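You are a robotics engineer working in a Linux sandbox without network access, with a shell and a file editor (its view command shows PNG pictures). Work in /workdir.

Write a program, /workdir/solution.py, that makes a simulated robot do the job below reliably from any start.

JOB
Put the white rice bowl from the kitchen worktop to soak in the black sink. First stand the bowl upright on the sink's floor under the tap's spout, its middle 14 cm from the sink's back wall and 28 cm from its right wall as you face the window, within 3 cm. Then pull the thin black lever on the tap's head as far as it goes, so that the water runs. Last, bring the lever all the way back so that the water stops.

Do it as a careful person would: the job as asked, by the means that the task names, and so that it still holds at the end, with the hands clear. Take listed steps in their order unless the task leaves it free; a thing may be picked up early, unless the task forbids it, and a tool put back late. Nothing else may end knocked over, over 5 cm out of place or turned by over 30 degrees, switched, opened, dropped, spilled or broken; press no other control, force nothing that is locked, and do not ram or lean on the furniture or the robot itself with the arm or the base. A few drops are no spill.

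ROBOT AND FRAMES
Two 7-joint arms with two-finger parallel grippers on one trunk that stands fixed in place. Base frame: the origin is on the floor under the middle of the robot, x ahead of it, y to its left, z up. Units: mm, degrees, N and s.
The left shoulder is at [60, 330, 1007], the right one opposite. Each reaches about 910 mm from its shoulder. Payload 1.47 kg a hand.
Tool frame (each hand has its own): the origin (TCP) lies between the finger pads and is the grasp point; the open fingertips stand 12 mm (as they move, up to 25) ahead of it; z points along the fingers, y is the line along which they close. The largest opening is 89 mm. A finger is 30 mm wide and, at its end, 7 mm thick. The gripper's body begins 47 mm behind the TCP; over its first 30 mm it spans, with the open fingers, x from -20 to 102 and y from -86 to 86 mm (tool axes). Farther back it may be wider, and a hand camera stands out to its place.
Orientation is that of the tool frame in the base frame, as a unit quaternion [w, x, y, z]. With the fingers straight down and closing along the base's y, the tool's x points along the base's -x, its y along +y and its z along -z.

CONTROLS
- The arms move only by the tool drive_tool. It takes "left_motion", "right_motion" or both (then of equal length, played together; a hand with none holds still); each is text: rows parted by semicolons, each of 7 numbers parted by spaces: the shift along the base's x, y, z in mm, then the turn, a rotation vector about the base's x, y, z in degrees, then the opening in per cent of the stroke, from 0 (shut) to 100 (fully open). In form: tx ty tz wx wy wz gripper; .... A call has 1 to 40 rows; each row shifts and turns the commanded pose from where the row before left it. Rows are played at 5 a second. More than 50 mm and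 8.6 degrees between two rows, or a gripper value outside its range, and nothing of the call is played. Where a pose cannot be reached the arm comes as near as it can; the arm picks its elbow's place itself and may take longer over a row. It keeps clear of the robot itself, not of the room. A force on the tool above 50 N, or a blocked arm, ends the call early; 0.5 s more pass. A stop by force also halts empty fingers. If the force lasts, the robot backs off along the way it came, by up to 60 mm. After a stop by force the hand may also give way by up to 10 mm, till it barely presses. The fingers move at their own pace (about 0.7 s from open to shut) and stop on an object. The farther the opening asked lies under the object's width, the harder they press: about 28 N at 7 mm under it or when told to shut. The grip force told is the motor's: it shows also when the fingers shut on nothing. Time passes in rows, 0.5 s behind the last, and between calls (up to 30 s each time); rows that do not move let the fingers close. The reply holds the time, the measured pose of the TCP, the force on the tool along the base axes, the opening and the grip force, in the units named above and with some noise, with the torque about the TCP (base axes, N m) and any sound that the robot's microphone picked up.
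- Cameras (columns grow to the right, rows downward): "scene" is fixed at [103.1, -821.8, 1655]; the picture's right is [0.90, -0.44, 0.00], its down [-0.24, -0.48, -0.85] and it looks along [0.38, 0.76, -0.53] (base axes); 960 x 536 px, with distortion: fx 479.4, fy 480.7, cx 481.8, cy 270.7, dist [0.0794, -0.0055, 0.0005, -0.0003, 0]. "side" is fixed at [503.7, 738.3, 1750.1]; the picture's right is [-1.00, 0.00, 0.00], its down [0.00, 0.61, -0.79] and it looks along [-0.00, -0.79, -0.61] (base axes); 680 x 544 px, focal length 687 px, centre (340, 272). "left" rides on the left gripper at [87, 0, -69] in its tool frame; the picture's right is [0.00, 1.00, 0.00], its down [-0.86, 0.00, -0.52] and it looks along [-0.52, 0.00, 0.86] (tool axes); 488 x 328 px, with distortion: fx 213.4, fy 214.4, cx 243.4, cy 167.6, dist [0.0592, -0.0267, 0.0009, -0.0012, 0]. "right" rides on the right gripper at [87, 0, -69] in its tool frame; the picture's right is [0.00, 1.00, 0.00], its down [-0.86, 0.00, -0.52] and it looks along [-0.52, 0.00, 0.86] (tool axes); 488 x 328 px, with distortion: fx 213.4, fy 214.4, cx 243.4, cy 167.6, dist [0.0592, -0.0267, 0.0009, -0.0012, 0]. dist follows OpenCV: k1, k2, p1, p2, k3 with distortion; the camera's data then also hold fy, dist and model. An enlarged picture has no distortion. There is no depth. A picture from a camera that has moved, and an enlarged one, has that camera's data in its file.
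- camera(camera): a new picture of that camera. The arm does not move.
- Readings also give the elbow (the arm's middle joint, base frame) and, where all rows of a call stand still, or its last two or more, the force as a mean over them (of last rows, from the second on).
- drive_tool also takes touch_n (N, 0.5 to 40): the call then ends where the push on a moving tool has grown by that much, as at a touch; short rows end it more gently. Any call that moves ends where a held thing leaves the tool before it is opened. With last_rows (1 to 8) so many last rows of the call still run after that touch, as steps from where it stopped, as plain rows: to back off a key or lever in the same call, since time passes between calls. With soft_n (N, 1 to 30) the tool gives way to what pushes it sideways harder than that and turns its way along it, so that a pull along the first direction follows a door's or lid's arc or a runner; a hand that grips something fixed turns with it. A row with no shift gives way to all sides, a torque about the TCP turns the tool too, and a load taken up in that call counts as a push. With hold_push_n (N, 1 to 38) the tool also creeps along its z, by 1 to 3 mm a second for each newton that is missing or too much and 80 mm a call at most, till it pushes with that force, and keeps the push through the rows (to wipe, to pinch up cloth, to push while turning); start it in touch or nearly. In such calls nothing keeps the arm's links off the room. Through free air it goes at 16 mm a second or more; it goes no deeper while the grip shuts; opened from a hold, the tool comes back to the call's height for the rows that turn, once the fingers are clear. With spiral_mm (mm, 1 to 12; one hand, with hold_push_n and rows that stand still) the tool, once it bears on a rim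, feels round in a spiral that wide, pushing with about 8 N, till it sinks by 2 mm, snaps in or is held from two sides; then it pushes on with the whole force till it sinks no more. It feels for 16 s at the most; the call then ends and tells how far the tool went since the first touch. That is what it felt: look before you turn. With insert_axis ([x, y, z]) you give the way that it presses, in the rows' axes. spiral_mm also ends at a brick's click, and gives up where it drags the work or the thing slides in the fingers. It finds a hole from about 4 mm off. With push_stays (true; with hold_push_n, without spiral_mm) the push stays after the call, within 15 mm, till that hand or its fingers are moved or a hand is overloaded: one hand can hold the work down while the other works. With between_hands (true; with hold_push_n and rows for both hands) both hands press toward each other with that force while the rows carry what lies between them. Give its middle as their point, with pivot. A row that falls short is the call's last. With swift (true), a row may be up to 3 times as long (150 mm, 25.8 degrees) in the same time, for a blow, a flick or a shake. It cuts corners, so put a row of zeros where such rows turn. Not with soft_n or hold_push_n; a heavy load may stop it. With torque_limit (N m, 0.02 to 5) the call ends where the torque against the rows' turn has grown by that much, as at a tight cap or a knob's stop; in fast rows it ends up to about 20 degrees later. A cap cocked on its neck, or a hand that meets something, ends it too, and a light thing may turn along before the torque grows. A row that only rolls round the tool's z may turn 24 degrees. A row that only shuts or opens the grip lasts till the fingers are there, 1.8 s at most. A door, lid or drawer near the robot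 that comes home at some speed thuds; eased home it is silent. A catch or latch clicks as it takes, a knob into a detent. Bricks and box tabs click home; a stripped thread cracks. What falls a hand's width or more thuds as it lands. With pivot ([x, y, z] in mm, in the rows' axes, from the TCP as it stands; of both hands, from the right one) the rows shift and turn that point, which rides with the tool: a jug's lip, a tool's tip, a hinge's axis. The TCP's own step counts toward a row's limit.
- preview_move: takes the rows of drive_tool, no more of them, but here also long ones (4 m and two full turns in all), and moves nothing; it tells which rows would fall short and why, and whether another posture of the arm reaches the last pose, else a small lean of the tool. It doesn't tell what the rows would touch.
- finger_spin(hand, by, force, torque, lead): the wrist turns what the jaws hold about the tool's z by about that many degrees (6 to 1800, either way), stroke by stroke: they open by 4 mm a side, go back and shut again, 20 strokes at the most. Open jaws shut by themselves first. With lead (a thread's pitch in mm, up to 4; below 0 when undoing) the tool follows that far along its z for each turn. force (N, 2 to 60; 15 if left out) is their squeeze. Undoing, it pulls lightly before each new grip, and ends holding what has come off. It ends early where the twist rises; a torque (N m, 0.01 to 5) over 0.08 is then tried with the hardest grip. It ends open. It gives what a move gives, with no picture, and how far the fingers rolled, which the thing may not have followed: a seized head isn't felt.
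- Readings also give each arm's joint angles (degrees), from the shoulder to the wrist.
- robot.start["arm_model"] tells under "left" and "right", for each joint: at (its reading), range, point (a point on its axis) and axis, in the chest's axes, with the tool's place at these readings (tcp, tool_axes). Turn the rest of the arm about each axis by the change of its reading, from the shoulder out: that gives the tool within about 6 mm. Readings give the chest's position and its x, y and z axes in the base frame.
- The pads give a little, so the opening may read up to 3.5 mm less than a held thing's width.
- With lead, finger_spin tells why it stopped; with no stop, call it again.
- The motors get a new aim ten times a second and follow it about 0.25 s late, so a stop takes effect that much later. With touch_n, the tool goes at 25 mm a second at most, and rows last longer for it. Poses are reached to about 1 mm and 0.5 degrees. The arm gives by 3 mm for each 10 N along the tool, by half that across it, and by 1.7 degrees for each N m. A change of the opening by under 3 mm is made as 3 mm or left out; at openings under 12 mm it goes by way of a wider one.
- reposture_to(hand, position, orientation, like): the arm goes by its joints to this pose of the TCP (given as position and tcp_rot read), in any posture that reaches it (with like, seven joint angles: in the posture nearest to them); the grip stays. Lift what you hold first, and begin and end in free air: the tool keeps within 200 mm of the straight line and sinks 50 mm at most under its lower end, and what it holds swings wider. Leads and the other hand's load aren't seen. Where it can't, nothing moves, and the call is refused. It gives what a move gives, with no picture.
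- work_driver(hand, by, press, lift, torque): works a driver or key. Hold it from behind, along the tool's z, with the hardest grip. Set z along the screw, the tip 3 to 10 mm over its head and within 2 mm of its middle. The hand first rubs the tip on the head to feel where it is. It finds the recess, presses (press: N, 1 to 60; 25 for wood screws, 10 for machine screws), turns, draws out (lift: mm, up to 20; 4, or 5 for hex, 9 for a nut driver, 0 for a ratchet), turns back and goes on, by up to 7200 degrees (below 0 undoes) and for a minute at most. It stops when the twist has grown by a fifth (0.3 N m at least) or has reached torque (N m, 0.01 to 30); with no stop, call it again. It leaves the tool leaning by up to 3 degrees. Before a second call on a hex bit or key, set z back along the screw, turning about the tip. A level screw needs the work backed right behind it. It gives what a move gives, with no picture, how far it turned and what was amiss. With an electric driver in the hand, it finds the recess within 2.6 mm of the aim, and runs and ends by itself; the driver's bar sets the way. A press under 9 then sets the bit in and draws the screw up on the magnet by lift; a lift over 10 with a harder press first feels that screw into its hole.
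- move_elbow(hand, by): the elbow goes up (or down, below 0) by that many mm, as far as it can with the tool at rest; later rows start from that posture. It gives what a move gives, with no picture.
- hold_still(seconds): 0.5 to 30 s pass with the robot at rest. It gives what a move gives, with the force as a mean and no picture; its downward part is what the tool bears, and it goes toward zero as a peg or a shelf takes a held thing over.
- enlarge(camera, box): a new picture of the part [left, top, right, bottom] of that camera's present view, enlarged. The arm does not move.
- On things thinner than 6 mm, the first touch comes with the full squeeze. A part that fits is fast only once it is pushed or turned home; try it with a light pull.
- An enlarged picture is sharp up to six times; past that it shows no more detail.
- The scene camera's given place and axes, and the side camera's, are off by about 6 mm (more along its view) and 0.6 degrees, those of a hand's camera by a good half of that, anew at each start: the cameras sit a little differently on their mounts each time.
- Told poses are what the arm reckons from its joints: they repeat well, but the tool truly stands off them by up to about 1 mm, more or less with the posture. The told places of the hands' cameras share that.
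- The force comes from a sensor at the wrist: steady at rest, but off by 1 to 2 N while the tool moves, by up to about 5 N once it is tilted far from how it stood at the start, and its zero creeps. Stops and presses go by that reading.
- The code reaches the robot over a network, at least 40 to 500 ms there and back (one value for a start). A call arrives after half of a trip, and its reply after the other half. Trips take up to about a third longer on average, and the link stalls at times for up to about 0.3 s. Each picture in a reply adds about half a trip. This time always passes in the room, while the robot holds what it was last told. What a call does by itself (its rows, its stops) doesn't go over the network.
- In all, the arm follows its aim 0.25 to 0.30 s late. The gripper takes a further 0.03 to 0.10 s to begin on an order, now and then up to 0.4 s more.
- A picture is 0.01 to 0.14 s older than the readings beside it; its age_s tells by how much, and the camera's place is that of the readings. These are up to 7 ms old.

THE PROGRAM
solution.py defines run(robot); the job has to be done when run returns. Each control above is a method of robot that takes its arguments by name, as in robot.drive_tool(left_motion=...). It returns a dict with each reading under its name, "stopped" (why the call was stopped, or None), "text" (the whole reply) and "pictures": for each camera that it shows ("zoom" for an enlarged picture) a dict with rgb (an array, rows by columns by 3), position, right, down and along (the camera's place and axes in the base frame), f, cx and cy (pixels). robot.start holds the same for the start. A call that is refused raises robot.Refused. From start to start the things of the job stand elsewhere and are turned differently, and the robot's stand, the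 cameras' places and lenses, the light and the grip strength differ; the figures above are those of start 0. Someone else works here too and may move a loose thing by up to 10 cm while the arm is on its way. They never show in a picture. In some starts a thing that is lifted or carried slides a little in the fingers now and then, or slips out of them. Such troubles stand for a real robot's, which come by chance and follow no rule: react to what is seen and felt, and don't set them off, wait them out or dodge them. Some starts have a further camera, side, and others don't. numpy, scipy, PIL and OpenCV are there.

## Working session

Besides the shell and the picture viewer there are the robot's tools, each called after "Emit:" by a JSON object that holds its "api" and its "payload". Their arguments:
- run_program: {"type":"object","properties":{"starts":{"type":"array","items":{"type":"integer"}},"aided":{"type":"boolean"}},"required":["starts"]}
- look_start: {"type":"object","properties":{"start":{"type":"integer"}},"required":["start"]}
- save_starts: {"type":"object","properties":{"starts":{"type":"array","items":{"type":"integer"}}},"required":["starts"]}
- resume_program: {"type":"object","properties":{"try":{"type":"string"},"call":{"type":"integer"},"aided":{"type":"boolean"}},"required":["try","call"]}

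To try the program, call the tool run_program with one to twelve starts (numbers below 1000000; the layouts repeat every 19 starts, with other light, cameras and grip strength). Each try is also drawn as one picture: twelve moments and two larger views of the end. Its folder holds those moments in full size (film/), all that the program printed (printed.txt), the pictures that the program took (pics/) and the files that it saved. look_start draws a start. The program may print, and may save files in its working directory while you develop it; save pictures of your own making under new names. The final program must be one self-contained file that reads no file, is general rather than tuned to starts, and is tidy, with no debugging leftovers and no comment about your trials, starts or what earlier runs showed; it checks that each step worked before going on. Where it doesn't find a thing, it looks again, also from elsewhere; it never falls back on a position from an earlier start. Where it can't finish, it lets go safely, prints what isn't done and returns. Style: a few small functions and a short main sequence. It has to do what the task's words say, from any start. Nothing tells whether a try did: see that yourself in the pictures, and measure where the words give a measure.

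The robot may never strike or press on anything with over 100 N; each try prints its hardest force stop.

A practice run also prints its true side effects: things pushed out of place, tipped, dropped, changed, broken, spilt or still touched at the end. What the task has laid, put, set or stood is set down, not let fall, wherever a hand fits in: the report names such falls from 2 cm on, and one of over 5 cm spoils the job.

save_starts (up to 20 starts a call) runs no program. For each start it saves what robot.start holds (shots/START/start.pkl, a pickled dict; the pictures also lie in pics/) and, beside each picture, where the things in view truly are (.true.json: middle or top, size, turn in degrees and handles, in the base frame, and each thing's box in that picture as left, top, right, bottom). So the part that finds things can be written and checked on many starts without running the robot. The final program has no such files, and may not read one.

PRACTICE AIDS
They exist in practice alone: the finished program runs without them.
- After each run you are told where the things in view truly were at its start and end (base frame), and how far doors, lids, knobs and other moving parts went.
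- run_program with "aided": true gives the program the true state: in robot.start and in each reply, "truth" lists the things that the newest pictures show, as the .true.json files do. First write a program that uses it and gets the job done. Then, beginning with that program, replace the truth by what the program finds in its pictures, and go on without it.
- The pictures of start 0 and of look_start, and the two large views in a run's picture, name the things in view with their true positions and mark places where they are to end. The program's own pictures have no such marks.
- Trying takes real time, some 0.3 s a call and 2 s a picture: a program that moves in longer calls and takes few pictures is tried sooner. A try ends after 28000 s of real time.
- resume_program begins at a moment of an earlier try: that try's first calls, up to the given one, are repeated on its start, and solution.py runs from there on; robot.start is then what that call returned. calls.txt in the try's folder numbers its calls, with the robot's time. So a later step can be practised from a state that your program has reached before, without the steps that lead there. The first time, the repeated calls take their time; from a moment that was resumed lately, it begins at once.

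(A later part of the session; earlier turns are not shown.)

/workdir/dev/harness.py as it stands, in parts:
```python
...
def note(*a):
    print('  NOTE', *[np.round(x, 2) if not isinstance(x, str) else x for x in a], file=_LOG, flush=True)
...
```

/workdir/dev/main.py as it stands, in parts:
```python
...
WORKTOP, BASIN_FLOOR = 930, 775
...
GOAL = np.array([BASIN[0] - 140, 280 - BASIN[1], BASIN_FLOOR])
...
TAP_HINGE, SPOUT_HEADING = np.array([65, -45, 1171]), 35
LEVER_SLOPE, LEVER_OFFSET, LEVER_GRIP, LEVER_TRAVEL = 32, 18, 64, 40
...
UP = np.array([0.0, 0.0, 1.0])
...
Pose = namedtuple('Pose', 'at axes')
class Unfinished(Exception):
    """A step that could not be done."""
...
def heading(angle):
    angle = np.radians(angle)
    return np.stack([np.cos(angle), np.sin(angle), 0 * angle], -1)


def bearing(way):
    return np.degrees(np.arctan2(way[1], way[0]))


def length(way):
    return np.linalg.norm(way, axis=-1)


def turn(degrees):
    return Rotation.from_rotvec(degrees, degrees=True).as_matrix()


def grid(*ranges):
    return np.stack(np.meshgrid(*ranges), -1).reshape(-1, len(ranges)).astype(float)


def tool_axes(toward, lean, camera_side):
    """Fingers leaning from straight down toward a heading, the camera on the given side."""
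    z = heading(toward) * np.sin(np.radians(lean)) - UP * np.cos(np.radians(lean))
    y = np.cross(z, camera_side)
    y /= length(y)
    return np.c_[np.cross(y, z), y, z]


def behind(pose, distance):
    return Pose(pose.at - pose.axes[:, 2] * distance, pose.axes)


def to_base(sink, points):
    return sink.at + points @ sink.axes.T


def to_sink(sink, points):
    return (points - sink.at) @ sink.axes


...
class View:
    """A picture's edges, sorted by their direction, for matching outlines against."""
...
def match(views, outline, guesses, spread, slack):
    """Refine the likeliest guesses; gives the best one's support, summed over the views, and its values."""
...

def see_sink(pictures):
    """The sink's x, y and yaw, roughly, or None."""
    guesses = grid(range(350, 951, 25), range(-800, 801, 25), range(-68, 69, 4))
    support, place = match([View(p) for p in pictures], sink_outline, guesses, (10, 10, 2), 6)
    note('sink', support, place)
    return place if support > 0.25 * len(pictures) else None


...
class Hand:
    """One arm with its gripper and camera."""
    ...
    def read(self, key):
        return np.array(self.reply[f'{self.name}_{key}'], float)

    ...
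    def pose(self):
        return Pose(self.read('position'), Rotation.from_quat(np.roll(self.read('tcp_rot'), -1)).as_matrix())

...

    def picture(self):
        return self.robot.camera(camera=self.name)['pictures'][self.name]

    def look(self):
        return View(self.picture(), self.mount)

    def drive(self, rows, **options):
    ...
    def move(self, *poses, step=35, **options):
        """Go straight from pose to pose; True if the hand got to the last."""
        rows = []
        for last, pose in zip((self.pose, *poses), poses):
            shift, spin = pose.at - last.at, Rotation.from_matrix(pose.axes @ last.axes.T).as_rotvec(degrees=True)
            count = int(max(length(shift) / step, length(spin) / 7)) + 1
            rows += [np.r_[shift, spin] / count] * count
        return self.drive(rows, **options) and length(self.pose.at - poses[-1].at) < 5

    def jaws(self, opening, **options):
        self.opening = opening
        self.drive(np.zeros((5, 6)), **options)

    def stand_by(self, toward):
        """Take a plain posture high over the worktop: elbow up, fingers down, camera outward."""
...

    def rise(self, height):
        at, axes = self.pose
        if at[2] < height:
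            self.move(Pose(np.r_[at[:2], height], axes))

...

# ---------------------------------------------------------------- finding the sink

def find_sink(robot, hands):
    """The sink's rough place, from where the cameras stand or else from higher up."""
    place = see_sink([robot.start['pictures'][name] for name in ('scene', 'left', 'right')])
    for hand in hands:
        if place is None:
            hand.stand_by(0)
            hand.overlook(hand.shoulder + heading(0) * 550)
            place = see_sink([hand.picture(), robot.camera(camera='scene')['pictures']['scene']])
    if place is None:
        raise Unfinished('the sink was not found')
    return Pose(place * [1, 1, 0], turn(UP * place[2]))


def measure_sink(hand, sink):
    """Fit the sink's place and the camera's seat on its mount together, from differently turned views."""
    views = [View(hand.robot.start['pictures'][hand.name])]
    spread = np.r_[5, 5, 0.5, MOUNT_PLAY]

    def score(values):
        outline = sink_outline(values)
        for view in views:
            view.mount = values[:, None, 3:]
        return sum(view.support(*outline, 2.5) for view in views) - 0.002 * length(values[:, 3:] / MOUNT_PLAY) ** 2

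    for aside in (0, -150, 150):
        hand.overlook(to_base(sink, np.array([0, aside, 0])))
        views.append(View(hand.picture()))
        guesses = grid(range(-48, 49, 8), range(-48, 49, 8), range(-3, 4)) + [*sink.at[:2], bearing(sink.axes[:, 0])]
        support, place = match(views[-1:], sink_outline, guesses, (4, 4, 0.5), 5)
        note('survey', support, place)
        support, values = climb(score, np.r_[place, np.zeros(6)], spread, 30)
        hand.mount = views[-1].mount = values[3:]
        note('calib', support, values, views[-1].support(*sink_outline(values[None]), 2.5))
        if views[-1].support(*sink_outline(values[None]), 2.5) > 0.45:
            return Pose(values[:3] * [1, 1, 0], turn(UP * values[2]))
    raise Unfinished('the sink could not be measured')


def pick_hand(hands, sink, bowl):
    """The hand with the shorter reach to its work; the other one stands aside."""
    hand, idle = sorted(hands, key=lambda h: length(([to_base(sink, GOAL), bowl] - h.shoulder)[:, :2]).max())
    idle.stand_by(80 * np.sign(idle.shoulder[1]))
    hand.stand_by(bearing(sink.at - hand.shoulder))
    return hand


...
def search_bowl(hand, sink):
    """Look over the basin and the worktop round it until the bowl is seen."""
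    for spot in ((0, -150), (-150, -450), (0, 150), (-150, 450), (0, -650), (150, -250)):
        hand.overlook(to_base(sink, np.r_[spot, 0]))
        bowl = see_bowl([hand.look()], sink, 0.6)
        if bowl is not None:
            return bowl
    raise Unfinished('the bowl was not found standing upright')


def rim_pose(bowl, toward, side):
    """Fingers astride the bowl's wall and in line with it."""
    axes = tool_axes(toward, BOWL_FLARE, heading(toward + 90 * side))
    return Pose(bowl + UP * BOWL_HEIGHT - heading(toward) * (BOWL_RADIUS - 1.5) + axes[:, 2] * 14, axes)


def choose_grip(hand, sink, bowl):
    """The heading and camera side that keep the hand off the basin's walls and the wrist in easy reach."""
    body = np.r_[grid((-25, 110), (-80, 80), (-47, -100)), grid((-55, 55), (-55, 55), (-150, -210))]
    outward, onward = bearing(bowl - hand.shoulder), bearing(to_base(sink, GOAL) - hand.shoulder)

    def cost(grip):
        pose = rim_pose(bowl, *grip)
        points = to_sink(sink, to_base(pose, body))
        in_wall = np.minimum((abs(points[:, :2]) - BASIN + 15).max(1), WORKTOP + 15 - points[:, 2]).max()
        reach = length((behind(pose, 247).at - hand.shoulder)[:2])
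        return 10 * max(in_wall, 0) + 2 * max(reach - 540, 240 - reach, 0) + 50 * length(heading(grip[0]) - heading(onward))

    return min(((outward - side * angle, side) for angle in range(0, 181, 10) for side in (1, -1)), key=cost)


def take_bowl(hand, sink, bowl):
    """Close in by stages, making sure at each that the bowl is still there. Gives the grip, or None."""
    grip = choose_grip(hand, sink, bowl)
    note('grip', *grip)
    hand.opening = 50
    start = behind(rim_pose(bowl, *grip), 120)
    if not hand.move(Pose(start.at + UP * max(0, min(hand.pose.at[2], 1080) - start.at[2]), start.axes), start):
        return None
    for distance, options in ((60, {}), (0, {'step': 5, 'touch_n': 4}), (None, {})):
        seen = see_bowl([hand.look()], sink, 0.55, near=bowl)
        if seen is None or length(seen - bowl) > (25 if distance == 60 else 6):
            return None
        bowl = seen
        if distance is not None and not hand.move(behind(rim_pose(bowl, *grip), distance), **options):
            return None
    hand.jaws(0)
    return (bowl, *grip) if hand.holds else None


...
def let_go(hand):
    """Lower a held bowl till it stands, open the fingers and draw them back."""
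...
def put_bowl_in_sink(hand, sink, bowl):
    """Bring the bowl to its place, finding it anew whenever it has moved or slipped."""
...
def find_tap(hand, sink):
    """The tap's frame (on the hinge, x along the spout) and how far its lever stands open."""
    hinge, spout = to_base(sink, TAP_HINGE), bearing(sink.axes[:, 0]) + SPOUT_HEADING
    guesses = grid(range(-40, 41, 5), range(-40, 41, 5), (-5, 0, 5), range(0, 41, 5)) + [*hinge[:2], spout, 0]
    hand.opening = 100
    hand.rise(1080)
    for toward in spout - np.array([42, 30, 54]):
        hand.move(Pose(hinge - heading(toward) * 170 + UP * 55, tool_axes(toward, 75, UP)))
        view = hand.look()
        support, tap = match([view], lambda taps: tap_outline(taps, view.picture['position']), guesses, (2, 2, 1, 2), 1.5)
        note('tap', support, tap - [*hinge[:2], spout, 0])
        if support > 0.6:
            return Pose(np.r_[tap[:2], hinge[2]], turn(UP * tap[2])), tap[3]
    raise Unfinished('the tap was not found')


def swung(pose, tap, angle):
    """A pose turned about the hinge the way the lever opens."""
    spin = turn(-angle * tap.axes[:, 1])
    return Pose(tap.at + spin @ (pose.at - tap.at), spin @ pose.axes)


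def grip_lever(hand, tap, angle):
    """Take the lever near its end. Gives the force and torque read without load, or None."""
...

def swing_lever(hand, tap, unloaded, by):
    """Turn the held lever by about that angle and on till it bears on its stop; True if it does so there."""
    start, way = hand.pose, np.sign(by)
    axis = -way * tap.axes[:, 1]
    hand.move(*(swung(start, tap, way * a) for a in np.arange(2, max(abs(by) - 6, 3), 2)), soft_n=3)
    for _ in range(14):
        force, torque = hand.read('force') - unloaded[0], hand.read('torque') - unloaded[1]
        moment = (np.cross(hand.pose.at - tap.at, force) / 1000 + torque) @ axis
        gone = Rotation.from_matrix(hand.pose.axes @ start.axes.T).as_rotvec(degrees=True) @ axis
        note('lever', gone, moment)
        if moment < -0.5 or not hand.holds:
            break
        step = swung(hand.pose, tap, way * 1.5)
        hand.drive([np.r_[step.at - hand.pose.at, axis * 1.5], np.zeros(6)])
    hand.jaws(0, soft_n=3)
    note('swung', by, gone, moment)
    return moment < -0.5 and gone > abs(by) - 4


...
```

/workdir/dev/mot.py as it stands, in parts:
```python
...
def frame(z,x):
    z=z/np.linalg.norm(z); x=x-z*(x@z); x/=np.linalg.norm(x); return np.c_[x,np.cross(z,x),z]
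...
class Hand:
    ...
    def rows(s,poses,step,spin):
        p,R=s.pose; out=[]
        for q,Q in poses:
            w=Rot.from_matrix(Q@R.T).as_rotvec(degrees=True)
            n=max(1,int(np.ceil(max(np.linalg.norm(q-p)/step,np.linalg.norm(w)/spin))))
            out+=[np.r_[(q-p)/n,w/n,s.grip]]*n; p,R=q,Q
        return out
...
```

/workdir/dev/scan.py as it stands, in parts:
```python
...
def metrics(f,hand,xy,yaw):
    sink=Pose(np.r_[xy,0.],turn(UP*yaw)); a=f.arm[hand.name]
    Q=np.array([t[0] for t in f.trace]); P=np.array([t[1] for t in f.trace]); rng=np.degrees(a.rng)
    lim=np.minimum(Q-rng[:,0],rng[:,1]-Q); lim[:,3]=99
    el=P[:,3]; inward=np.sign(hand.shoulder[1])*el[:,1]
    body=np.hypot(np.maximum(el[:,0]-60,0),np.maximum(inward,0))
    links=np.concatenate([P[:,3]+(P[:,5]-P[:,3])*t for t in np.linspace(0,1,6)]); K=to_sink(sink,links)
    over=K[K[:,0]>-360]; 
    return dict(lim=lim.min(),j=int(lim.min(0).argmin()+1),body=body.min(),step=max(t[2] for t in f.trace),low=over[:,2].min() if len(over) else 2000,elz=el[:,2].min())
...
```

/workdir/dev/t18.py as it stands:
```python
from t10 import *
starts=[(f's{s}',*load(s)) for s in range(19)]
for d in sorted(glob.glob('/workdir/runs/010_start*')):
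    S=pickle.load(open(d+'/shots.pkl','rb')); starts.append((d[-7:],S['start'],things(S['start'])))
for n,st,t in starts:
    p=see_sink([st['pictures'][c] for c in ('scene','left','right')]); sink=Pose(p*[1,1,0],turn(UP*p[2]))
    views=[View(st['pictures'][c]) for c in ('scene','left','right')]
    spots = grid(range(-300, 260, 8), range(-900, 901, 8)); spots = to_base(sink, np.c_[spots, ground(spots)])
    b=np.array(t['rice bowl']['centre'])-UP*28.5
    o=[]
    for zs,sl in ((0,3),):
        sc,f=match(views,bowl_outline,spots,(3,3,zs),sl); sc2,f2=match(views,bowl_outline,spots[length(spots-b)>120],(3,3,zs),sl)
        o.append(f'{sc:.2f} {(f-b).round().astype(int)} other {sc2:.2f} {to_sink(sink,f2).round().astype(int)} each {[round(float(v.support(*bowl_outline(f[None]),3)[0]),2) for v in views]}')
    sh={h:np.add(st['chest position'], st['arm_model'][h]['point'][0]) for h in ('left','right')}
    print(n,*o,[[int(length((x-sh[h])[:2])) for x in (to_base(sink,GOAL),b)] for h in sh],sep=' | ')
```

```bash
cd /workdir/dev && cp main.py main_v2.py && python3 - <<'EOF'
s=open('main.py').read()
def rep(a,b):
    global s
    assert s.count(a)==1,(s.count(a),a)
    s=s.replace(a,b)
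rep('''def to_base(sink, points):
    return sink.at + points @ sink.axes.T


def to_sink(sink, points):
    return (points - sink.at) @ sink.axes
''','''def raised(pose):
    """The pose drawn back along its fingers till they are well above the worktop."""
    return behind(pose, max(WORKTOP + 150 - pose.at[2], 0) / max(-pose.axes[2, 2], 0.5))


def to_base(frame, points):
    return frame.at + points @ frame.axes.T


def to_frame(frame, points):
    return (points - frame.at) @ frame.axes
''')
s=s.replace('to_sink(','to_frame(')
old=s[s.index('    def rise(self'):s.index('# ---------------------------------------------------------------- finding the sink')]
rep(old,'''    def travel(self, pose):
        """Go up, over and down to a pose; an arm that gets stuck starts afresh from its plain posture."""
        if self.move(raised(self.pose), raised(pose), pose):
            return True
        self.move(raised(self.pose))
        self.stand_by(bearing(pose.at - self.shoulder))
        return self.move(raised(pose), pose)

    def overlook(self, point):
        """Bring the camera high over a point of the worktop, or as near as is easy, and take a picture."""
        way = (point - self.shoulder)[:2]
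        high = self.shoulder + heading(bearing(way)) * np.clip(length(way) - 220, 250, 560) + UP * 340
        self.opening = 0
        self.travel(Pose(high, tool_axes(bearing(way), 45, UP)))
        return self.look()


''')
rep('''    def picture(self):
        return self.robot.camera(camera=self.name)['pictures'][self.name]

    def look(self):
        return View(self.picture(), self.mount)
''','''    def look(self):
        return View(self.robot.camera(camera=self.name)['pictures'][self.name], self.mount)
''')
rep('''def see_sink(pictures):
    """The sink's x, y and yaw, roughly, or None."""
    guesses = grid(range(350, 951, 25), range(-800, 801, 25), range(-68, 69, 4))
    support, place = match([View(p) for p in pictures], sink_outline, guesses, (10, 10, 2), 6)
    note('sink', support, place)
    return place if support > 0.25 * len(pictures) else None
''','''def see_sink(views):
    """The sink's frame, roughly, or None."""
    guesses = grid(range(350, 951, 25), range(-800, 801, 25), range(-68, 69, 4))
    support, place = match(views, sink_outline, guesses, (10, 10, 2), 6)
    note('sink', support, place)
    return level_frame(place, 0) if support > 0.25 * len(views) else None
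''')
rep('''def behind(pose, distance):''','''def level_frame(place, height):
    """The frame at a place given as x, y and yaw."""
    return Pose(np.r_[place[:2], height], turn(UP * place[2]))


def behind(pose, distance):''')
old=s[s.index('def find_sink'):s.index('def measure_sink')]
rep(old,'''def find_sink(hands, views):
    """The sink's rough place, from where the cameras stand or else from higher up."""
    sink = see_sink([views[name] for name in ('scene', 'left', 'right')])
    for hand in hands:
        if sink is None:
            hand.stand_by(0)
            sink = see_sink([hand.overlook(hand.shoulder + heading(0) * 550), views['scene']])
    if sink is None:
        raise Unfinished('the sink was not found')
    return sink


''')
rep('''        hand.overlook(to_base(sink, np.array([0, aside, 0])))
        views.append(View(hand.picture()))
''','''        views.append(hand.overlook(to_base(sink, np.array([0, aside, 0]))))
''')
rep("return Pose(values[:3] * [1, 1, 0], turn(UP * values[2]))","return level_frame(values, 0)")
rep('''        hand.overlook(to_base(sink, np.r_[spot, 0]))
        bowl = see_bowl([hand.look()], sink, 0.6)
''','''        bowl = see_bowl([hand.overlook(to_base(sink, np.r_[spot, 0]))], sink, 0.6)
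''')
rep('''off the basin's walls and the wrist in easy reach."""''','''off walls and tap, and the wrist in easy reach."""''')
rep('''        reach = length((behind(pose, 247).at - hand.shoulder)[:2])
        return 10 * max(in_wall, 0) + 2 * max''','''        in_tap = 170 - length(to_frame(sink, behind(pose, 400).at) - TAP_HINGE)
        reach = length((behind(pose, 247).at - hand.shoulder)[:2])
        return 10 * max(in_wall, in_tap, 0) + 2 * max''')
rep('''    start = behind(rim_pose(bowl, *grip), 120)
    if not hand.move(Pose(start.at + UP * max(0, min(hand.pose.at[2], 1080) - start.at[2]), start.axes), start):
''','''    if not hand.travel(behind(rim_pose(bowl, *grip), 120)):
''')
rep('''    hand.rise(1080)
    for toward in spout - np.array([42, 30, 54]):
        hand.move(Pose(''','''    for toward in spout - np.array([42, 30, 54]):
        hand.travel(Pose(''')
rep("return Pose(np.r_[tap[:2], hinge[2]], turn(UP * tap[2])), tap[3]","return level_frame(tap, hinge[2]), tap[3]")
s=s[:s.index('def swing_lever')]+'''def swing_lever(hand, tap, unloaded, angle, stop):
    """Turn the held lever from an angle to one of its stops. Gives its new angle and whether it bore on that stop."""
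    start, way = hand.pose, 1 if stop else -1
    axis = -way * tap.axes[:, 1]
    hand.move(*(swung(start, tap, way * a) for a in np.arange(2, max(way * (stop - angle) - 6, 3), 2)), soft_n=3)
    for _ in range(14):
        force, torque = hand.read('force') - unloaded[0], hand.read('torque') - unloaded[1]
        bears = (np.cross(hand.pose.at - tap.at, force) / 1000 + torque) @ axis < -0.5
        if bears or not hand.holds:
            break
        hand.drive([np.r_[swung(hand.pose, tap, way * 1.5).at - hand.pose.at, axis * 1.5], np.zeros(6)])
    angle += way * spin_between(start, hand.pose) @ axis
    hand.jaws(0, soft_n=3)
    note('swung', angle, bears)
    return angle, bears and way * (stop - angle) < 4


def run_water(hand, sink):
    """Pull the lever to its stop and bring it back, till it is also seen to stand shut."""
    pulled = shut = False
    for _ in range(5):
        tap, angle = find_tap(hand, sink)
        if pulled and shut and angle < 4:
            return
        unloaded = grip_lever(hand, tap, angle)
        if unloaded and not pulled:
            angle, pulled = swing_lever(hand, tap, unloaded, angle, LEVER_TRAVEL)
        shut = unloaded and hand.holds and swing_lever(hand, tap, unloaded, angle, 0)[1]
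        hand.jaws(36)
        hand.move(behind(hand.pose, 45), step=15)
        hand.move(behind(hand.pose, 105))
    raise Unfinished('the lever was not brought all the way back' if pulled else 'the lever was not pulled all the way')


# ---------------------------------------------------------------- the job

def get_ready(robot, hands):
    """Find the sink and the bowl, and the hand that is to do the work."""
    views = {name: View(picture) for name, picture in robot.start['pictures'].items()}
    sink = find_sink(hands, views)
    bowl = see_bowl(views.values(), sink, 0.37)
    if bowl is None:
        bowl = search_bowl(pick_hand(hands, sink, sink.at), sink)
    hand = pick_hand(hands, sink, bowl)
    return hand, measure_sink(hand, sink), bowl


def run(robot):
    hands = [Hand(robot, 'left'), Hand(robot, 'right')]
    try:
        hand, sink, bowl = get_ready(robot, hands)
        for _ in range(2):
            put_bowl_in_sink(hand, sink, bowl)
            run_water(hand, sink)
            bowl = search_bowl(hand, sink)
            note('final', to_frame(sink, bowl) - GOAL)
            if length(to_frame(sink, bowl) - GOAL) < 25:
                return
        raise Unfinished('the bowl did not stay at its place')
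    except (Unfinished, robot.Refused) as reason:
        print('Not done:', reason)
        for hand in hands:
            if hand.holds:
                let_go(hand)
'''
rep('''def grid(*ranges):''','''def spin_between(pose, other):
    return Rotation.from_matrix(other.axes @ pose.axes.T).as_rotvec(degrees=True)


def grid(*ranges):''')
rep('''            shift, spin = pose.at - last.at, Rotation.from_matrix(pose.axes @ last.axes.T).as_rotvec(degrees=True)
''','''            shift, spin = pose.at - last.at, spin_between(last, pose)
''')
open('main.py','w').write(s)
EOF
sed -i 's/to_sink/to_frame/g' scan.py t18.py; cat > inject2.py <<'EOF'


# ---- test only: try the fallbacks
import zlib
_run2 = run
def run(robot):
    global see_sink, see_bowl
    key = zlib.crc32(robot.start['pictures']['scene']['rgb'].tobytes())
    robot.start['pictures'].pop('side', None)
    s0, b0, n = see_sink, see_bowl, dict(s=0, b=0, done=False)
    def see_sink(v):
        n['s'] += 1
        r = s0(v)
        return None if n['s'] <= key % 3 else r
    def see_bowl(*a, **k):
        n['b'] += 1
        r = b0(*a, **k)
        return None if n['b'] == 1 and key // 3 % 2 else r
    drive = Hand.drive
    def inj(self, rows, **options):
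        if not n['done'] and self.holds and len(rows) > 10 and not options and self.read('width') < 12:
            n['done'] = True
            k = 2 + key // 6 % 7
            drive(self, rows[:k]); note('INJECT', k, len(rows), self.pose.at)
            self.jaws(45); self.jaws(0)
            return False
        return drive(self, rows, **options)
    Hand.drive = inj
    note('MODE', key % 3, key // 3 % 2)
    _run2(robot)
EOF
cat main.py harness.py inject2.py > ../solution.py; python3 scan.py | tail -12
```

```text
(795, -135) 0 EXC 'Fake' object has no attribute 'camera'
(795, 265) 0 EXC 'Fake' object has no attribute 'camera'
(795, 265) 0 EXC 'Fake' object has no attribute 'camera'
(795, 365) 0 EXC 'Fake' object has no attribute 'camera'
(795, 365) 0 EXC 'Fake' object has no attribute 'camera'
(795, 465) 0 EXC 'Fake' object has no attribute 'camera'
(795, 465) 0 EXC 'Fake' object has no attribute 'camera'
(658, 467) 45 EXC 'Fake' object has no attribute 'camera'
(516, 608) 45 EXC 'Fake' object has no attribute 'camera'
(516, 608) 45 EXC 'Fake' object has no attribute 'camera'
(587, 538) 45 EXC 'Fake' object has no attribute 'camera'
(587, 538) 45 EXC 'Fake' object has no attribute 'camera'
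numpy/_core/fromnumeric.py:3860: RuntimeWarning: Mean of empty slice.
  return _methods._mean(a, axis=axis, dtype=dtype,
numpy/_core/_methods.py:144: RuntimeWarning: invalid value encountered in scalar divide
  ret = ret.dtype.type(ret / rcount)
Traceback (most recent call last):
  File "/workdir/dev/scan.py", line 34, in <module>
    t=time.time(); scan(); print(time.time()-t)
                   ~~~~^^
  File "/workdir/dev/scan.py", line 32, in scan
    print(len(res),'fail',sum(not m['ok'] for m in res),'lim<8',sum(m['lim']<8 for m in res),'body<160',sum(m['body']<160 for m in res),'step>20',sum(m['step']>20 for m in res),'median step',np.median([m['step'] for m in res]).round(),'low',round(min(m['low'] for m in res)))
                                                                                                                                                                                                                                                       ~~~^^^^^^^^^^^^^^^^^^^^^^^
ValueError: min() iterable argument is empty
```

Emit:
{"api": "run_program", "payload": {"starts": [0,1,3,4,6,8,9,10,15,16], "aided": true}}

```text
start 0: the program ran to its end; ended at 125 s after 54 calls; force stops 0; side effects: tap lever is still touched; picture: runs/017_start0/film.png
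truly, at the start (base frame, mm): rice bowl middle [416.0, -414.0, 959.0], turned 89.0 degrees; kitchen sink top [595.0, 65.0, 775.0], turned -90.0 degrees; kitchen tap lever middle [685.0, 38.0, 1211.0], turned to -0.0 degrees (shut 0.0, open 40.0)
truly, at the end (base frame, mm): rice bowl middle [654.0, 5.0, 804.0], turned 96.0 degrees; kitchen sink top [595.0, 65.0, 775.0], turned -90.0 degrees; kitchen tap lever middle [658.0, 19.0, 1222.0], turned to 40.0 degrees (shut 0.0, open 40.0); dish soap pump middle [868.0, -123.0, 1081.0], slid to -0.0 (shut 0.0, open 13.0); dish soap middle [875.0, -125.0, 998.0], turned -105.0 degrees; hand soap pump middle [870.0, -241.0, 1076.0], slid to -0.0 (shut 0.0, open 13.0); hand soap middle [875.0, -245.0, 995.0], turned -130.0 degrees; kitchen window handle middle [965.0, -164.0, 1477.0], turned to 0.0 degrees (shut 0.0, open 85.0)
truly, parts that move: kitchen tap lever turns from 0 (shut) to 40 (open) degrees: -0 at the start, -0 to 40 on the way, 40 at the end; induction hob minus button slides from 0 (shut) to 3 (open) mm: -0 at the start, -0 to -0 on the way, -0 at the end; induction hob plus button slides from 0 (shut) to 3 (open) mm: -0 at the start, -0 to -0 on the way, -0 at the end; induction hob power button slides from 0 (shut) to 3 (open) mm: -0 at the start, -0 to -0 on the way, -0 at the end; hand soap pump slides from 0 (shut) to 13 (open) mm: -0 at the start, -0 to -0 on the way, -0 at the end; dish soap pump slides from 0 (shut) to 13 (open) mm: -0 at the start, -0 to -0 on the way, -0 at the end; kitchen window handle turns from 0 (shut) to 85 (open) degrees: 0 at the start, 0 to 0 on the way, 0 at the end
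Traceback (most recent call last):
numpy._core._exceptions._UFuncOutputCastingError: Cannot cast ufunc 'multiply' output from dtype('float64') to dtype('bool') with casting rule 'same_kind'

During handling of the above exception, another exception occurred:

Traceback (most recent call last):
  File "solution.py", line 545, in run
    try: _run(spy)
         ~~~~^^^^^
  File "solution.py", line 498, in run
    run_water(hand, sink)
    ~~~~~~~~~^^^^^^^^^^^^
  File "solution.py", line 471, in run_water
    angle, pulled = swing_lever(hand, tap, unloaded, angle, LEVER_TRAVEL)
                    ~~~~~~~~~~~^^^^^^^^^^^^^^^^^^^^^^^^^^^^^^^^^^^^^^^^^^
  File "solution.py", line 458, in swing_lever
    note('swung', angle, bears)
    ~~~~^^^^^^^^^^^^^^^^^^^^^^^
  File "solution.py", line 516, in note
    print('  NOTE', *[np.round(x, 2) if not isinstance(x, str) else x for x in a], file=_LOG, flush=True)
                      ~~~~~~~~^^^^^^
numpy._core._exceptions._UFuncOutputCastingError: Cannot cast ufunc 'multiply' output from dtype('float64') to dtype('bool') with casting rule 'same_kind'

start 1: the program ran to its end; ended at 127 s after 58 calls; force stops 0; side effects: tap lever is still touched; picture: runs/017_start1/film.png
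truly, at the start (base frame, mm): rice bowl middle [397.0, -494.0, 959.0], turned 91.0 degrees; kitchen sink top [645.0, 15.0, 775.0], turned -90.0 degrees; kitchen tap lever middle [735.0, -12.0, 1211.0], turned to -0.0 degrees (shut 0.0, open 40.0)
truly, at the end (base frame, mm): rice bowl middle [700.0, -44.0, 804.0], turned 94.0 degrees; kitchen sink top [645.0, 15.0, 775.0], turned -90.0 degrees; kitchen tap lever middle [708.0, -31.0, 1222.0], turned to 40.0 degrees (shut 0.0, open 40.0); dish soap pump middle [918.0, -173.0, 1081.0], slid to -0.0 (shut 0.0, open 13.0); dish soap middle [925.0, -175.0, 998.0], turned -105.0 degrees; hand soap pump middle [920.0, -291.0, 1076.0], slid to -0.0 (shut 0.0, open 13.0); hand soap middle [925.0, -295.0, 995.0], turned -130.0 degrees; kitchen window handle middle [1015.0, -214.0, 1477.0], turned to 0.0 degrees (shut 0.0, open 85.0)
truly, parts that move: kitchen tap lever turns from 0 (shut) to 40 (open) degrees: -0 at the start, -0 to 40 on the way, 40 at the end; induction hob minus button slides from 0 (shut) to 3 (open) mm: -0 at the start, -0 to -0 on the way, -0 at the end; induction hob plus button slides from 0 (shut) to 3 (open) mm: -0 at the start, -0 to -0 on the way, -0 at the end; induction hob power button slides from 0 (shut) to 3 (open) mm: -0 at the start, -0 to -0 on the way, -0 at the end; dish soap pump slides from 0 (shut) to 13 (open) mm: -0 at the start, -0 to -0 on the way, -0 at the end; hand soap pump slides from 0 (shut) to 13 (open) mm: -0 at the start, -0 to -0 on the way, -0 at the end; kitchen window handle turns from 0 (shut) to 85 (open) degrees: 0 at the start, 0 to 0 on the way, 0 at the end
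Traceback (most recent call last):
numpy._core._exceptions._UFuncOutputCastingError: Cannot cast ufunc 'multiply' output from dtype('float64') to dtype('bool') with casting rule 'same_kind'

During handling of the above exception, another exception occurred:

Traceback (most recent call last):
  File "solution.py", line 545, in run
    try: _run(spy)
         ~~~~^^^^^
  File "solution.py", line 498, in run
    run_water(hand, sink)
    ~~~~~~~~~^^^^^^^^^^^^
  File "solution.py", line 471, in run_water
    angle, pulled = swing_lever(hand, tap, unloaded, angle, LEVER_TRAVEL)
                    ~~~~~~~~~~~^^^^^^^^^^^^^^^^^^^^^^^^^^^^^^^^^^^^^^^^^^
  File "solution.py", line 458, in swing_lever
    note('swung', angle, bears)
    ~~~~^^^^^^^^^^^^^^^^^^^^^^^
  File "solution.py", line 516, in note
    print('  NOTE', *[np.round(x, 2) if not isinstance(x, str) else x for x in a], file=_LOG, flush=True)
                      ~~~~~~~~^^^^^^
numpy._core._exceptions._UFuncOutputCastingError: Cannot cast ufunc 'multiply' output from dtype('float64') to dtype('bool') with casting rule 'same_kind'

start 3: the program ran to its end; ended at 147 s after 98 calls; force stops 0; side effects: none; picture: runs/017_start3/film.png
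truly, at the start (base frame, mm): rice bowl middle [421.0, -246.0, 959.0], turned -180.0 degrees; kitchen sink top [645.0, 215.0, 775.0], turned -90.0 degrees; kitchen tap lever middle [735.0, 188.0, 1211.0], turned to -0.0 degrees (shut 0.0, open 40.0); induction hob minus button middle [450.0, -455.0, 936.0], slid to -0.0 (shut 0.0, open 3.0); induction hob plus button middle [450.0, -575.0, 936.0], slid to -0.0 (shut 0.0, open 3.0); induction hob power button middle [450.0, -640.0, 936.0], slid to -0.0 (shut 0.0, open 3.0)
truly, at the end (base frame, mm): rice bowl middle [495.0, -176.0, 962.0], turned -176.0 degrees; kitchen sink top [645.0, 215.0, 775.0], turned -90.0 degrees; kitchen tap lever middle [735.0, 188.0, 1211.0], turned to -0.0 degrees (shut 0.0, open 40.0); induction hob minus button middle [450.0, -455.0, 936.0], slid to -0.0 (shut 0.0, open 3.0); white counter cloth middle [713.0, -256.0, 933.0], its own corners [[569.0, -179.0, 933.0], [577.0, -340.0, 933.0], [852.0, -327.0, 935.0], [845.0, -166.0, 933.0]], 100% lying open
truly, parts that move: kitchen tap lever turns from 0 (shut) to 40 (open) degrees: -0 at the start, -0 to -0 on the way, -0 at the end; induction hob minus button slides from 0 (shut) to 3 (open) mm: -0 at the start, -0 to -0 on the way, -0 at the end; induction hob plus button slides from 0 (shut) to 3 (open) mm: -0 at the start, -0 to -0 on the way, -0 at the end; induction hob power button slides from 0 (shut) to 3 (open) mm: -0 at the start, -0 to -0 on the way, -0 at the end
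Not done: the bowl is not at its place in the sink

start 4: the program ran to its end; ended at 174 s after 98 calls; force stops 0; side effects: used bowl was dropped, not set down; rice bowl was let fall 11 cm into its place; picture: runs/017_start4/film.png
truly, at the start (base frame, mm): rice bowl middle [609.0, -198.0, 959.0], turned 0.0 degrees; kitchen sink top [795.0, 265.0, 775.0], turned -90.0 degrees; kitchen tap lever middle [885.0, 237.0, 1211.0], turned to -0.0 degrees (shut 0.0, open 40.0)
truly, at the end (base frame, mm): rice bowl middle [722.0, -20.0, 807.0], turned 67.0 degrees; kitchen sink top [795.0, 265.0, 775.0], turned -90.0 degrees; kitchen tap lever middle [885.0, 237.0, 1211.0], turned to -0.0 degrees (shut 0.0, open 40.0); sponge middle [850.0, 330.0, 791.0]; white counter cloth middle [863.0, -206.0, 933.0], its own corners [[719.0, -129.0, 933.0], [727.0, -291.0, 933.0], [1002.0, -277.0, 935.0], [995.0, -117.0, 933.0]], 100% lying open; dish soap middle [1075.0, 75.0, 998.0], turned -105.0 degrees; side plate middle [700.0, 450.0, 786.0], turned -90.0 degrees; dish soap pump middle [1068.0, 77.0, 1081.0], slid to -0.0 (shut 0.0, open 13.0); hand soap middle [1075.0, -45.0, 995.0], turned -130.0 degrees; hand soap pump middle [1070.0, -41.0, 1076.0], slid to -0.0 (shut 0.0, open 13.0); sponge middle [850.0, 450.0, 791.0]
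truly, parts that move: kitchen tap lever turns from 0 (shut) to 40 (open) degrees: -0 at the start, -0 to -0 on the way, -0 at the end; induction hob minus button slides from 0 (shut) to 3 (open) mm: -0 at the start, -0 to -0 on the way, -0 at the end; induction hob plus button slides from 0 (shut) to 3 (open) mm: -0 at the start, -0 to -0 on the way, -0 at the end; induction hob power button slides from 0 (shut) to 3 (open) mm: -0 at the start, -0 to -0 on the way, -0 at the end; hand soap pump slides from 0 (shut) to 13 (open) mm: -0 at the start, -0 to -0 on the way, -0 at the end; dish soap pump slides from 0 (shut) to 13 (open) mm: -0 at the start, -0 to -0 on the way, -0 at the end; can bin left lid turns from 0 (shut) to 84 (open) degrees: -0 at the start, -0 to -0 on the way, -0 at the end; can bin right lid turns from 0 (shut) to 84 (open) degrees: -0 at the start, -0 to -0 on the way, -0 at the end
Not done: the bowl is not at its place in the sink

start 6: the program ran to its end; ended at 242 s after 96 calls; force stops 0; side effects: none; picture: runs/017_start6/film.png
truly, at the start (base frame, mm): rice bowl middle [398.0, -255.0, 959.0], turned 91.0 degrees; kitchen sink top [645.0, 215.0, 775.0], turned -90.0 degrees; kitchen tap lever middle [735.0, 188.0, 1211.0], turned to -0.0 degrees (shut 0.0, open 40.0); induction hob minus button middle [450.0, -455.0, 936.0], slid to -0.0 (shut 0.0, open 3.0); induction hob plus button middle [450.0, -575.0, 936.0], slid to -0.0 (shut 0.0, open 3.0); induction hob power button middle [450.0, -640.0, 936.0], slid to -0.0 (shut 0.0, open 3.0)
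truly, at the end (base frame, mm): rice bowl middle [575.0, -158.0, 964.0], turned 103.0 degrees; kitchen sink top [645.0, 215.0, 775.0], turned -90.0 degrees; kitchen tap lever middle [735.0, 188.0, 1211.0], turned to -0.0 degrees (shut 0.0, open 40.0); white counter cloth middle [713.0, -256.0, 933.0], its own corners [[569.0, -183.0, 932.0], [577.0, -340.0, 933.0], [852.0, -327.0, 935.0], [845.0, -166.0, 933.0]], 100% lying open
truly, parts that move: kitchen tap lever turns from 0 (shut) to 40 (open) degrees: -0 at the start, -0 to -0 on the way, -0 at the end; induction hob minus button slides from 0 (shut) to 3 (open) mm: -0 at the start, -0 to -0 on the way, -0 at the end; induction hob plus button slides from 0 (shut) to 3 (open) mm: -0 at the start, -0 to -0 on the way, -0 at the end; induction hob power button slides from 0 (shut) to 3 (open) mm: -0 at the start, -0 to -0 on the way, -0 at the end; hand soap pump slides from 0 (shut) to 13 (open) mm: -0 at the start, -0 to -0 on the way, -0 at the end; dish soap pump slides from 0 (shut) to 13 (open) mm: -0 at the start, -0 to -0 on the way, -0 at the end
Not done: the bowl is not at its place in the sink

start 8: the program ran to its end; ended at 99 s after 47 calls; force stops 0; side effects: tap lever is still touched; picture: runs/017_start8/film.png
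truly, at the start (base frame, mm): rice bowl middle [480.0, -450.0, 959.0], turned -1.0 degrees; kitchen sink top [645.0, 65.0, 775.0], turned -90.0 degrees; kitchen tap lever middle [735.0, 38.0, 1211.0], turned to -0.0 degrees (shut 0.0, open 40.0)
truly, at the end (base frame, mm): rice bowl middle [703.0, 6.0, 804.0], turned 7.0 degrees; kitchen sink top [645.0, 65.0, 775.0], turned -90.0 degrees; kitchen tap lever middle [708.0, 19.0, 1222.0], turned to 40.0 degrees (shut 0.0, open 40.0); dish soap pump middle [918.0, -123.0, 1081.0], slid to -0.0 (shut 0.0, open 13.0); dish soap middle [925.0, -125.0, 998.0], turned -105.0 degrees; hand soap pump middle [920.0, -241.0, 1076.0], slid to -0.0 (shut 0.0, open 13.0); hand soap middle [925.0, -245.0, 995.0], turned -130.0 degrees; kitchen window handle middle [1015.0, -164.0, 1477.0], turned to 0.0 degrees (shut 0.0, open 85.0)
truly, parts that move: kitchen tap lever turns from 0 (shut) to 40 (open) degrees: -0 at the start, -0 to 40 on the way, 40 at the end; induction hob minus button slides from 0 (shut) to 3 (open) mm: -0 at the start, -0 to -0 on the way, -0 at the end; induction hob plus button slides from 0 (shut) to 3 (open) mm: -0 at the start, -0 to -0 on the way, -0 at the end; induction hob power button slides from 0 (shut) to 3 (open) mm: -0 at the start, -0 to -0 on the way, -0 at the end; dish soap pump slides from 0 (shut) to 13 (open) mm: -0 at the start, -0 to -0 on the way, -0 at the end; hand soap pump slides from 0 (shut) to 13 (open) mm: -0 at the start, -0 to -0 on the way, -0 at the end; kitchen window handle turns from 0 (shut) to 85 (open) degrees: 0 at the start, 0 to 0 on the way, 0 at the end
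Traceback (most recent call last):
numpy._core._exceptions._UFuncOutputCastingError: Cannot cast ufunc 'multiply' output from dtype('float64') to dtype('bool') with casting rule 'same_kind'

During handling of the above exception, another exception occurred:

Traceback (most recent call last):
  File "solution.py", line 545, in run
    try: _run(spy)
         ~~~~^^^^^
  File "solution.py", line 498, in run
    run_water(hand, sink)
    ~~~~~~~~~^^^^^^^^^^^^
  File "solution.py", line 471, in run_water
    angle, pulled = swing_lever(hand, tap, unloaded, angle, LEVER_TRAVEL)
                    ~~~~~~~~~~~^^^^^^^^^^^^^^^^^^^^^^^^^^^^^^^^^^^^^^^^^^
  File "solution.py", line 458, in swing_lever
    note('swung', angle, bears)
    ~~~~^^^^^^^^^^^^^^^^^^^^^^^
  File "solution.py", line 516, in note
    print('  NOTE', *[np.round(x, 2) if not isinstance(x, str) else x for x in a], file=_LOG, flush=True)
                      ~~~~~~~~^^^^^^
numpy._core._exceptions._UFuncOutputCastingError: Cannot cast ufunc 'multiply' output from dtype('float64') to dtype('bool') with casting rule 'same_kind'

start 9: the program ran to its end; ended at 126 s after 58 calls; force stops 0; side effects: tap lever is still touched; picture: runs/017_start9/film.png
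truly, at the start (base frame, mm): rice bowl middle [763.0, -4.0, 959.0], turned 44.0 degrees; kitchen sink top [658.0, 467.0, 775.0], turned -45.0 degrees; kitchen tap lever middle [741.0, 511.0, 1211.0], turned to -0.0 degrees (shut 0.0, open 40.0)
truly, at the end (base frame, mm): rice bowl middle [741.0, 463.0, 804.0], turned 77.0 degrees; kitchen sink top [658.0, 467.0, 775.0], turned -45.0 degrees; kitchen tap lever middle [735.0, 478.0, 1222.0], turned to 40.0 degrees (shut 0.0, open 40.0); dish soap pump middle [984.0, 527.0, 1081.0], slid to -0.0 (shut 0.0, open 13.0); dish soap middle [990.0, 530.0, 998.0], turned -60.0 degrees; hand soap pump middle [1068.0, 445.0, 1076.0], slid to -0.0 (shut 0.0, open 13.0); hand soap middle [1075.0, 445.0, 995.0], turned -85.0 degrees; kitchen window handle middle [1081.0, 567.0, 1477.0], turned to 0.0 degrees (shut 0.0, open 85.0)
truly, parts that move: kitchen tap lever turns from 0 (shut) to 40 (open) degrees: -0 at the start, -0 to 40 on the way, 40 at the end; induction hob minus button slides from 0 (shut) to 3 (open) mm: -0 at the start, -0 to -0 on the way, -0 at the end; induction hob plus button slides from 0 (shut) to 3 (open) mm: -0 at the start, -0 to -0 on the way, -0 at the end; plastic waste bin right lid turns from 0 (shut) to 84 (open) degrees: -0 at the start, -0 to -0 on the way, -0 at the end; plastic waste bin left lid turns from 0 (shut) to 84 (open) degrees: -0 at the start, -0 to -0 on the way, -0 at the end; can bin left lid turns from 0 (shut) to 84 (open) degrees: -0 at the start, -0 to -0 on the way, -0 at the end; dish soap pump slides from 0 (shut) to 13 (open) mm: -0 at the start, -0 to -0 on the way, -0 at the end; burnable waste bin right lid turns from 0 (shut) to 84 (open) degrees: -0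 at the start, -0 to -0 on the way, -0 at the end
Traceback (most recent call last):
numpy._core._exceptions._UFuncOutputCastingError: Cannot cast ufunc 'multiply' output from dtype('float64') to dtype('bool') with casting rule 'same_kind'

During handling of the above exception, another exception occurred:

Traceback (most recent call last):
  File "solution.py", line 545, in run
    try: _run(spy)
         ~~~~^^^^^
  File "solution.py", line 498, in run
    run_water(hand, sink)
    ~~~~~~~~~^^^^^^^^^^^^
  File "solution.py", line 471, in run_water
    angle, pulled = swing_lever(hand, tap, unloaded, angle, LEVER_TRAVEL)
                    ~~~~~~~~~~~^^^^^^^^^^^^^^^^^^^^^^^^^^^^^^^^^^^^^^^^^^
  File "solution.py", line 458, in swing_lever
    note('swung', angle, bears)
    ~~~~^^^^^^^^^^^^^^^^^^^^^^^
  File "solution.py", line 516, in note
    print('  NOTE', *[np.round(x, 2) if not isinstance(x, str) else x for x in a], file=_LOG, flush=True)
                      ~~~~~~~~^^^^^^
numpy._core._exceptions._UFuncOutputCastingError: Cannot cast ufunc 'multiply' output from dtype('float64') to dtype('bool') with casting rule 'same_kind'

start 10: the program ran to its end; ended at 112 s after 52 calls; force stops 0; side effects: tap lever is still touched; picture: runs/017_start10/film.png
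truly, at the start (base frame, mm): rice bowl middle [675.0, 140.0, 959.0], turned 135.0 degrees; kitchen sink top [516.0, 608.0, 775.0], turned -45.0 degrees; kitchen tap lever middle [599.0, 652.0, 1211.0], turned to -0.0 degrees (shut 0.0, open 40.0)
truly, at the end (base frame, mm): rice bowl middle [600.0, 608.0, 804.0], turned 139.0 degrees; kitchen sink top [516.0, 608.0, 775.0], turned -45.0 degrees; kitchen tap lever middle [593.0, 620.0, 1222.0], turned to 40.0 degrees (shut 0.0, open 40.0); dish soap pump middle [843.0, 668.0, 1081.0], slid to -0.0 (shut 0.0, open 13.0); dish soap middle [849.0, 672.0, 998.0], turned -60.0 degrees; hand soap pump middle [927.0, 586.0, 1076.0], slid to -0.0 (shut 0.0, open 13.0); hand soap middle [933.0, 587.0, 995.0], turned -85.0 degrees; kitchen window handle middle [940.0, 708.0, 1477.0], turned to 0.0 degrees (shut 0.0, open 85.0)
truly, parts that move: kitchen tap lever turns from 0 (shut) to 40 (open) degrees: -0 at the start, -0 to 40 on the way, 40 at the end; induction hob minus button slides from 0 (shut) to 3 (open) mm: -0 at the start, -0 to -0 on the way, -0 at the end; induction hob plus button slides from 0 (shut) to 3 (open) mm: -0 at the start, -0 to -0 on the way, -0 at the end; induction hob power button slides from 0 (shut) to 3 (open) mm: -0 at the start, -0 to -0 on the way, -0 at the end; plastic waste bin right lid turns from 0 (shut) to 84 (open) degrees: -0 at the start, -0 to -0 on the way, -0 at the end; plastic waste bin left lid turns from 0 (shut) to 84 (open) degrees: -0 at the start, -0 to -0 on the way, -0 at the end; can bin left lid turns from 0 (shut) to 84 (open) degrees: -0 at the start, -0 to -0 on the way, -0 at the end; dish soap pump slides from 0 (shut) to 13 (open) mm: -0 at the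 start, -0 to -0 on the way, -0 at the end
Traceback (most recent call last):
numpy._core._exceptions._UFuncOutputCastingError: Cannot cast ufunc 'multiply' output from dtype('float64') to dtype('bool') with casting rule 'same_kind'

During handling of the above exception, another exception occurred:

Traceback (most recent call last):
  File "solution.py", line 545, in run
    try: _run(spy)
         ~~~~^^^^^
  File "solution.py", line 498, in run
    run_water(hand, sink)
    ~~~~~~~~~^^^^^^^^^^^^
  File "solution.py", line 471, in run_water
    angle, pulled = swing_lever(hand, tap, unloaded, angle, LEVER_TRAVEL)
                    ~~~~~~~~~~~^^^^^^^^^^^^^^^^^^^^^^^^^^^^^^^^^^^^^^^^^^
  File "solution.py", line 458, in swing_lever
    note('swung', angle, bears)
    ~~~~^^^^^^^^^^^^^^^^^^^^^^^
  File "solution.py", line 516, in note
    print('  NOTE', *[np.round(x, 2) if not isinstance(x, str) else x for x in a], file=_LOG, flush=True)
                      ~~~~~~~~^^^^^^
numpy._core._exceptions._UFuncOutputCastingError: Cannot cast ufunc 'multiply' output from dtype('float64') to dtype('bool') with casting rule 'same_kind'

start 15: the program ran to its end; ended at 201 s after 103 calls; force stops 0; side effects: none; picture: runs/017_start15/film.png
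truly, at the start (base frame, mm): rice bowl middle [420.0, -30.0, 959.0], turned -90.0 degrees; kitchen sink top [645.0, 415.0, 775.0], turned -90.0 degrees; kitchen tap lever middle [735.0, 388.0, 1211.0], turned to -0.0 degrees (shut 0.0, open 40.0); induction hob plus button middle [450.0, -375.0, 936.0], slid to -0.0 (shut 0.0, open 3.0); induction hob minus button middle [450.0, -255.0, 936.0], slid to -0.0 (shut 0.0, open 3.0); induction hob power button middle [450.0, -440.0, 936.0], slid to -0.0 (shut 0.0, open 3.0)
truly, at the end (base frame, mm): rice bowl middle [549.0, 33.0, 963.0], turned -83.0 degrees; kitchen sink top [645.0, 415.0, 775.0], turned -90.0 degrees; kitchen tap lever middle [735.0, 388.0, 1211.0], turned to -0.0 degrees (shut 0.0, open 40.0); induction hob minus button middle [450.0, -255.0, 936.0], slid to -0.0 (shut 0.0, open 3.0); white counter cloth middle [713.0, -56.0, 933.0], its own corners [[569.0, 21.0, 931.0], [577.0, -140.0, 933.0], [852.0, -127.0, 935.0], [845.0, 34.0, 933.0]], 100% lying open
truly, parts that move: kitchen tap lever turns from 0 (shut) to 40 (open) degrees: -0 at the start, -0 to -0 on the way, -0 at the end; induction hob plus button slides from 0 (shut) to 3 (open) mm: -0 at the start, -0 to -0 on the way, -0 at the end; induction hob minus button slides from 0 (shut) to 3 (open) mm: -0 at the start, -0 to -0 on the way, -0 at the end; induction hob power button slides from 0 (shut) to 3 (open) mm: -0 at the start, -0 to -0 on the way, -0 at the end; hand soap pump slides from 0 (shut) to 13 (open) mm: -0 at the start, -0 to -0 on the way, -0 at the end
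Not done: the bowl is not at its place in the sink

start 16: the program ran to its end; ended at 188 s after 95 calls; force stops 0; side effects: none; picture: runs/017_start16/film.png
truly, at the start (base frame, mm): rice bowl middle [420.0, -430.0, 959.0], turned -90.0 degrees; kitchen sink top [645.0, 15.0, 775.0], turned -90.0 degrees; kitchen tap lever middle [735.0, -13.0, 1211.0], turned to -0.0 degrees (shut 0.0, open 40.0)
truly, at the end (base frame, mm): rice bowl middle [534.0, -357.0, 964.0], turned -87.0 degrees; kitchen sink top [645.0, 15.0, 775.0], turned -90.0 degrees; kitchen tap lever middle [735.0, -13.0, 1211.0], turned to -0.0 degrees (shut 0.0, open 40.0); induction hob minus button middle [450.0, -655.0, 936.0], slid to -0.0 (shut 0.0, open 3.0); white counter cloth middle [713.0, -456.0, 933.0], its own corners [[569.0, -379.0, 933.0], [577.0, -541.0, 933.0], [852.0, -527.0, 935.0], [845.0, -367.0, 933.0]], 100% lying open; induction hob plus button middle [450.0, -775.0, 936.0], slid to -0.0 (shut 0.0, open 3.0)
truly, parts that move: kitchen tap lever turns from 0 (shut) to 40 (open) degrees: -0 at the start, -0 to -0 on the way, -0 at the end; induction hob minus button slides from 0 (shut) to 3 (open) mm: -0 at the start, -0 to -0 on the way, -0 at the end; induction hob plus button slides from 0 (shut) to 3 (open) mm: -0 at the start, -0 to -0 on the way, -0 at the end; induction hob power button slides from 0 (shut) to 3 (open) mm: -0 at the start, -0 to -0 on the way, -0 at the end
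Not done: the bowl is not at its place in the sink
```

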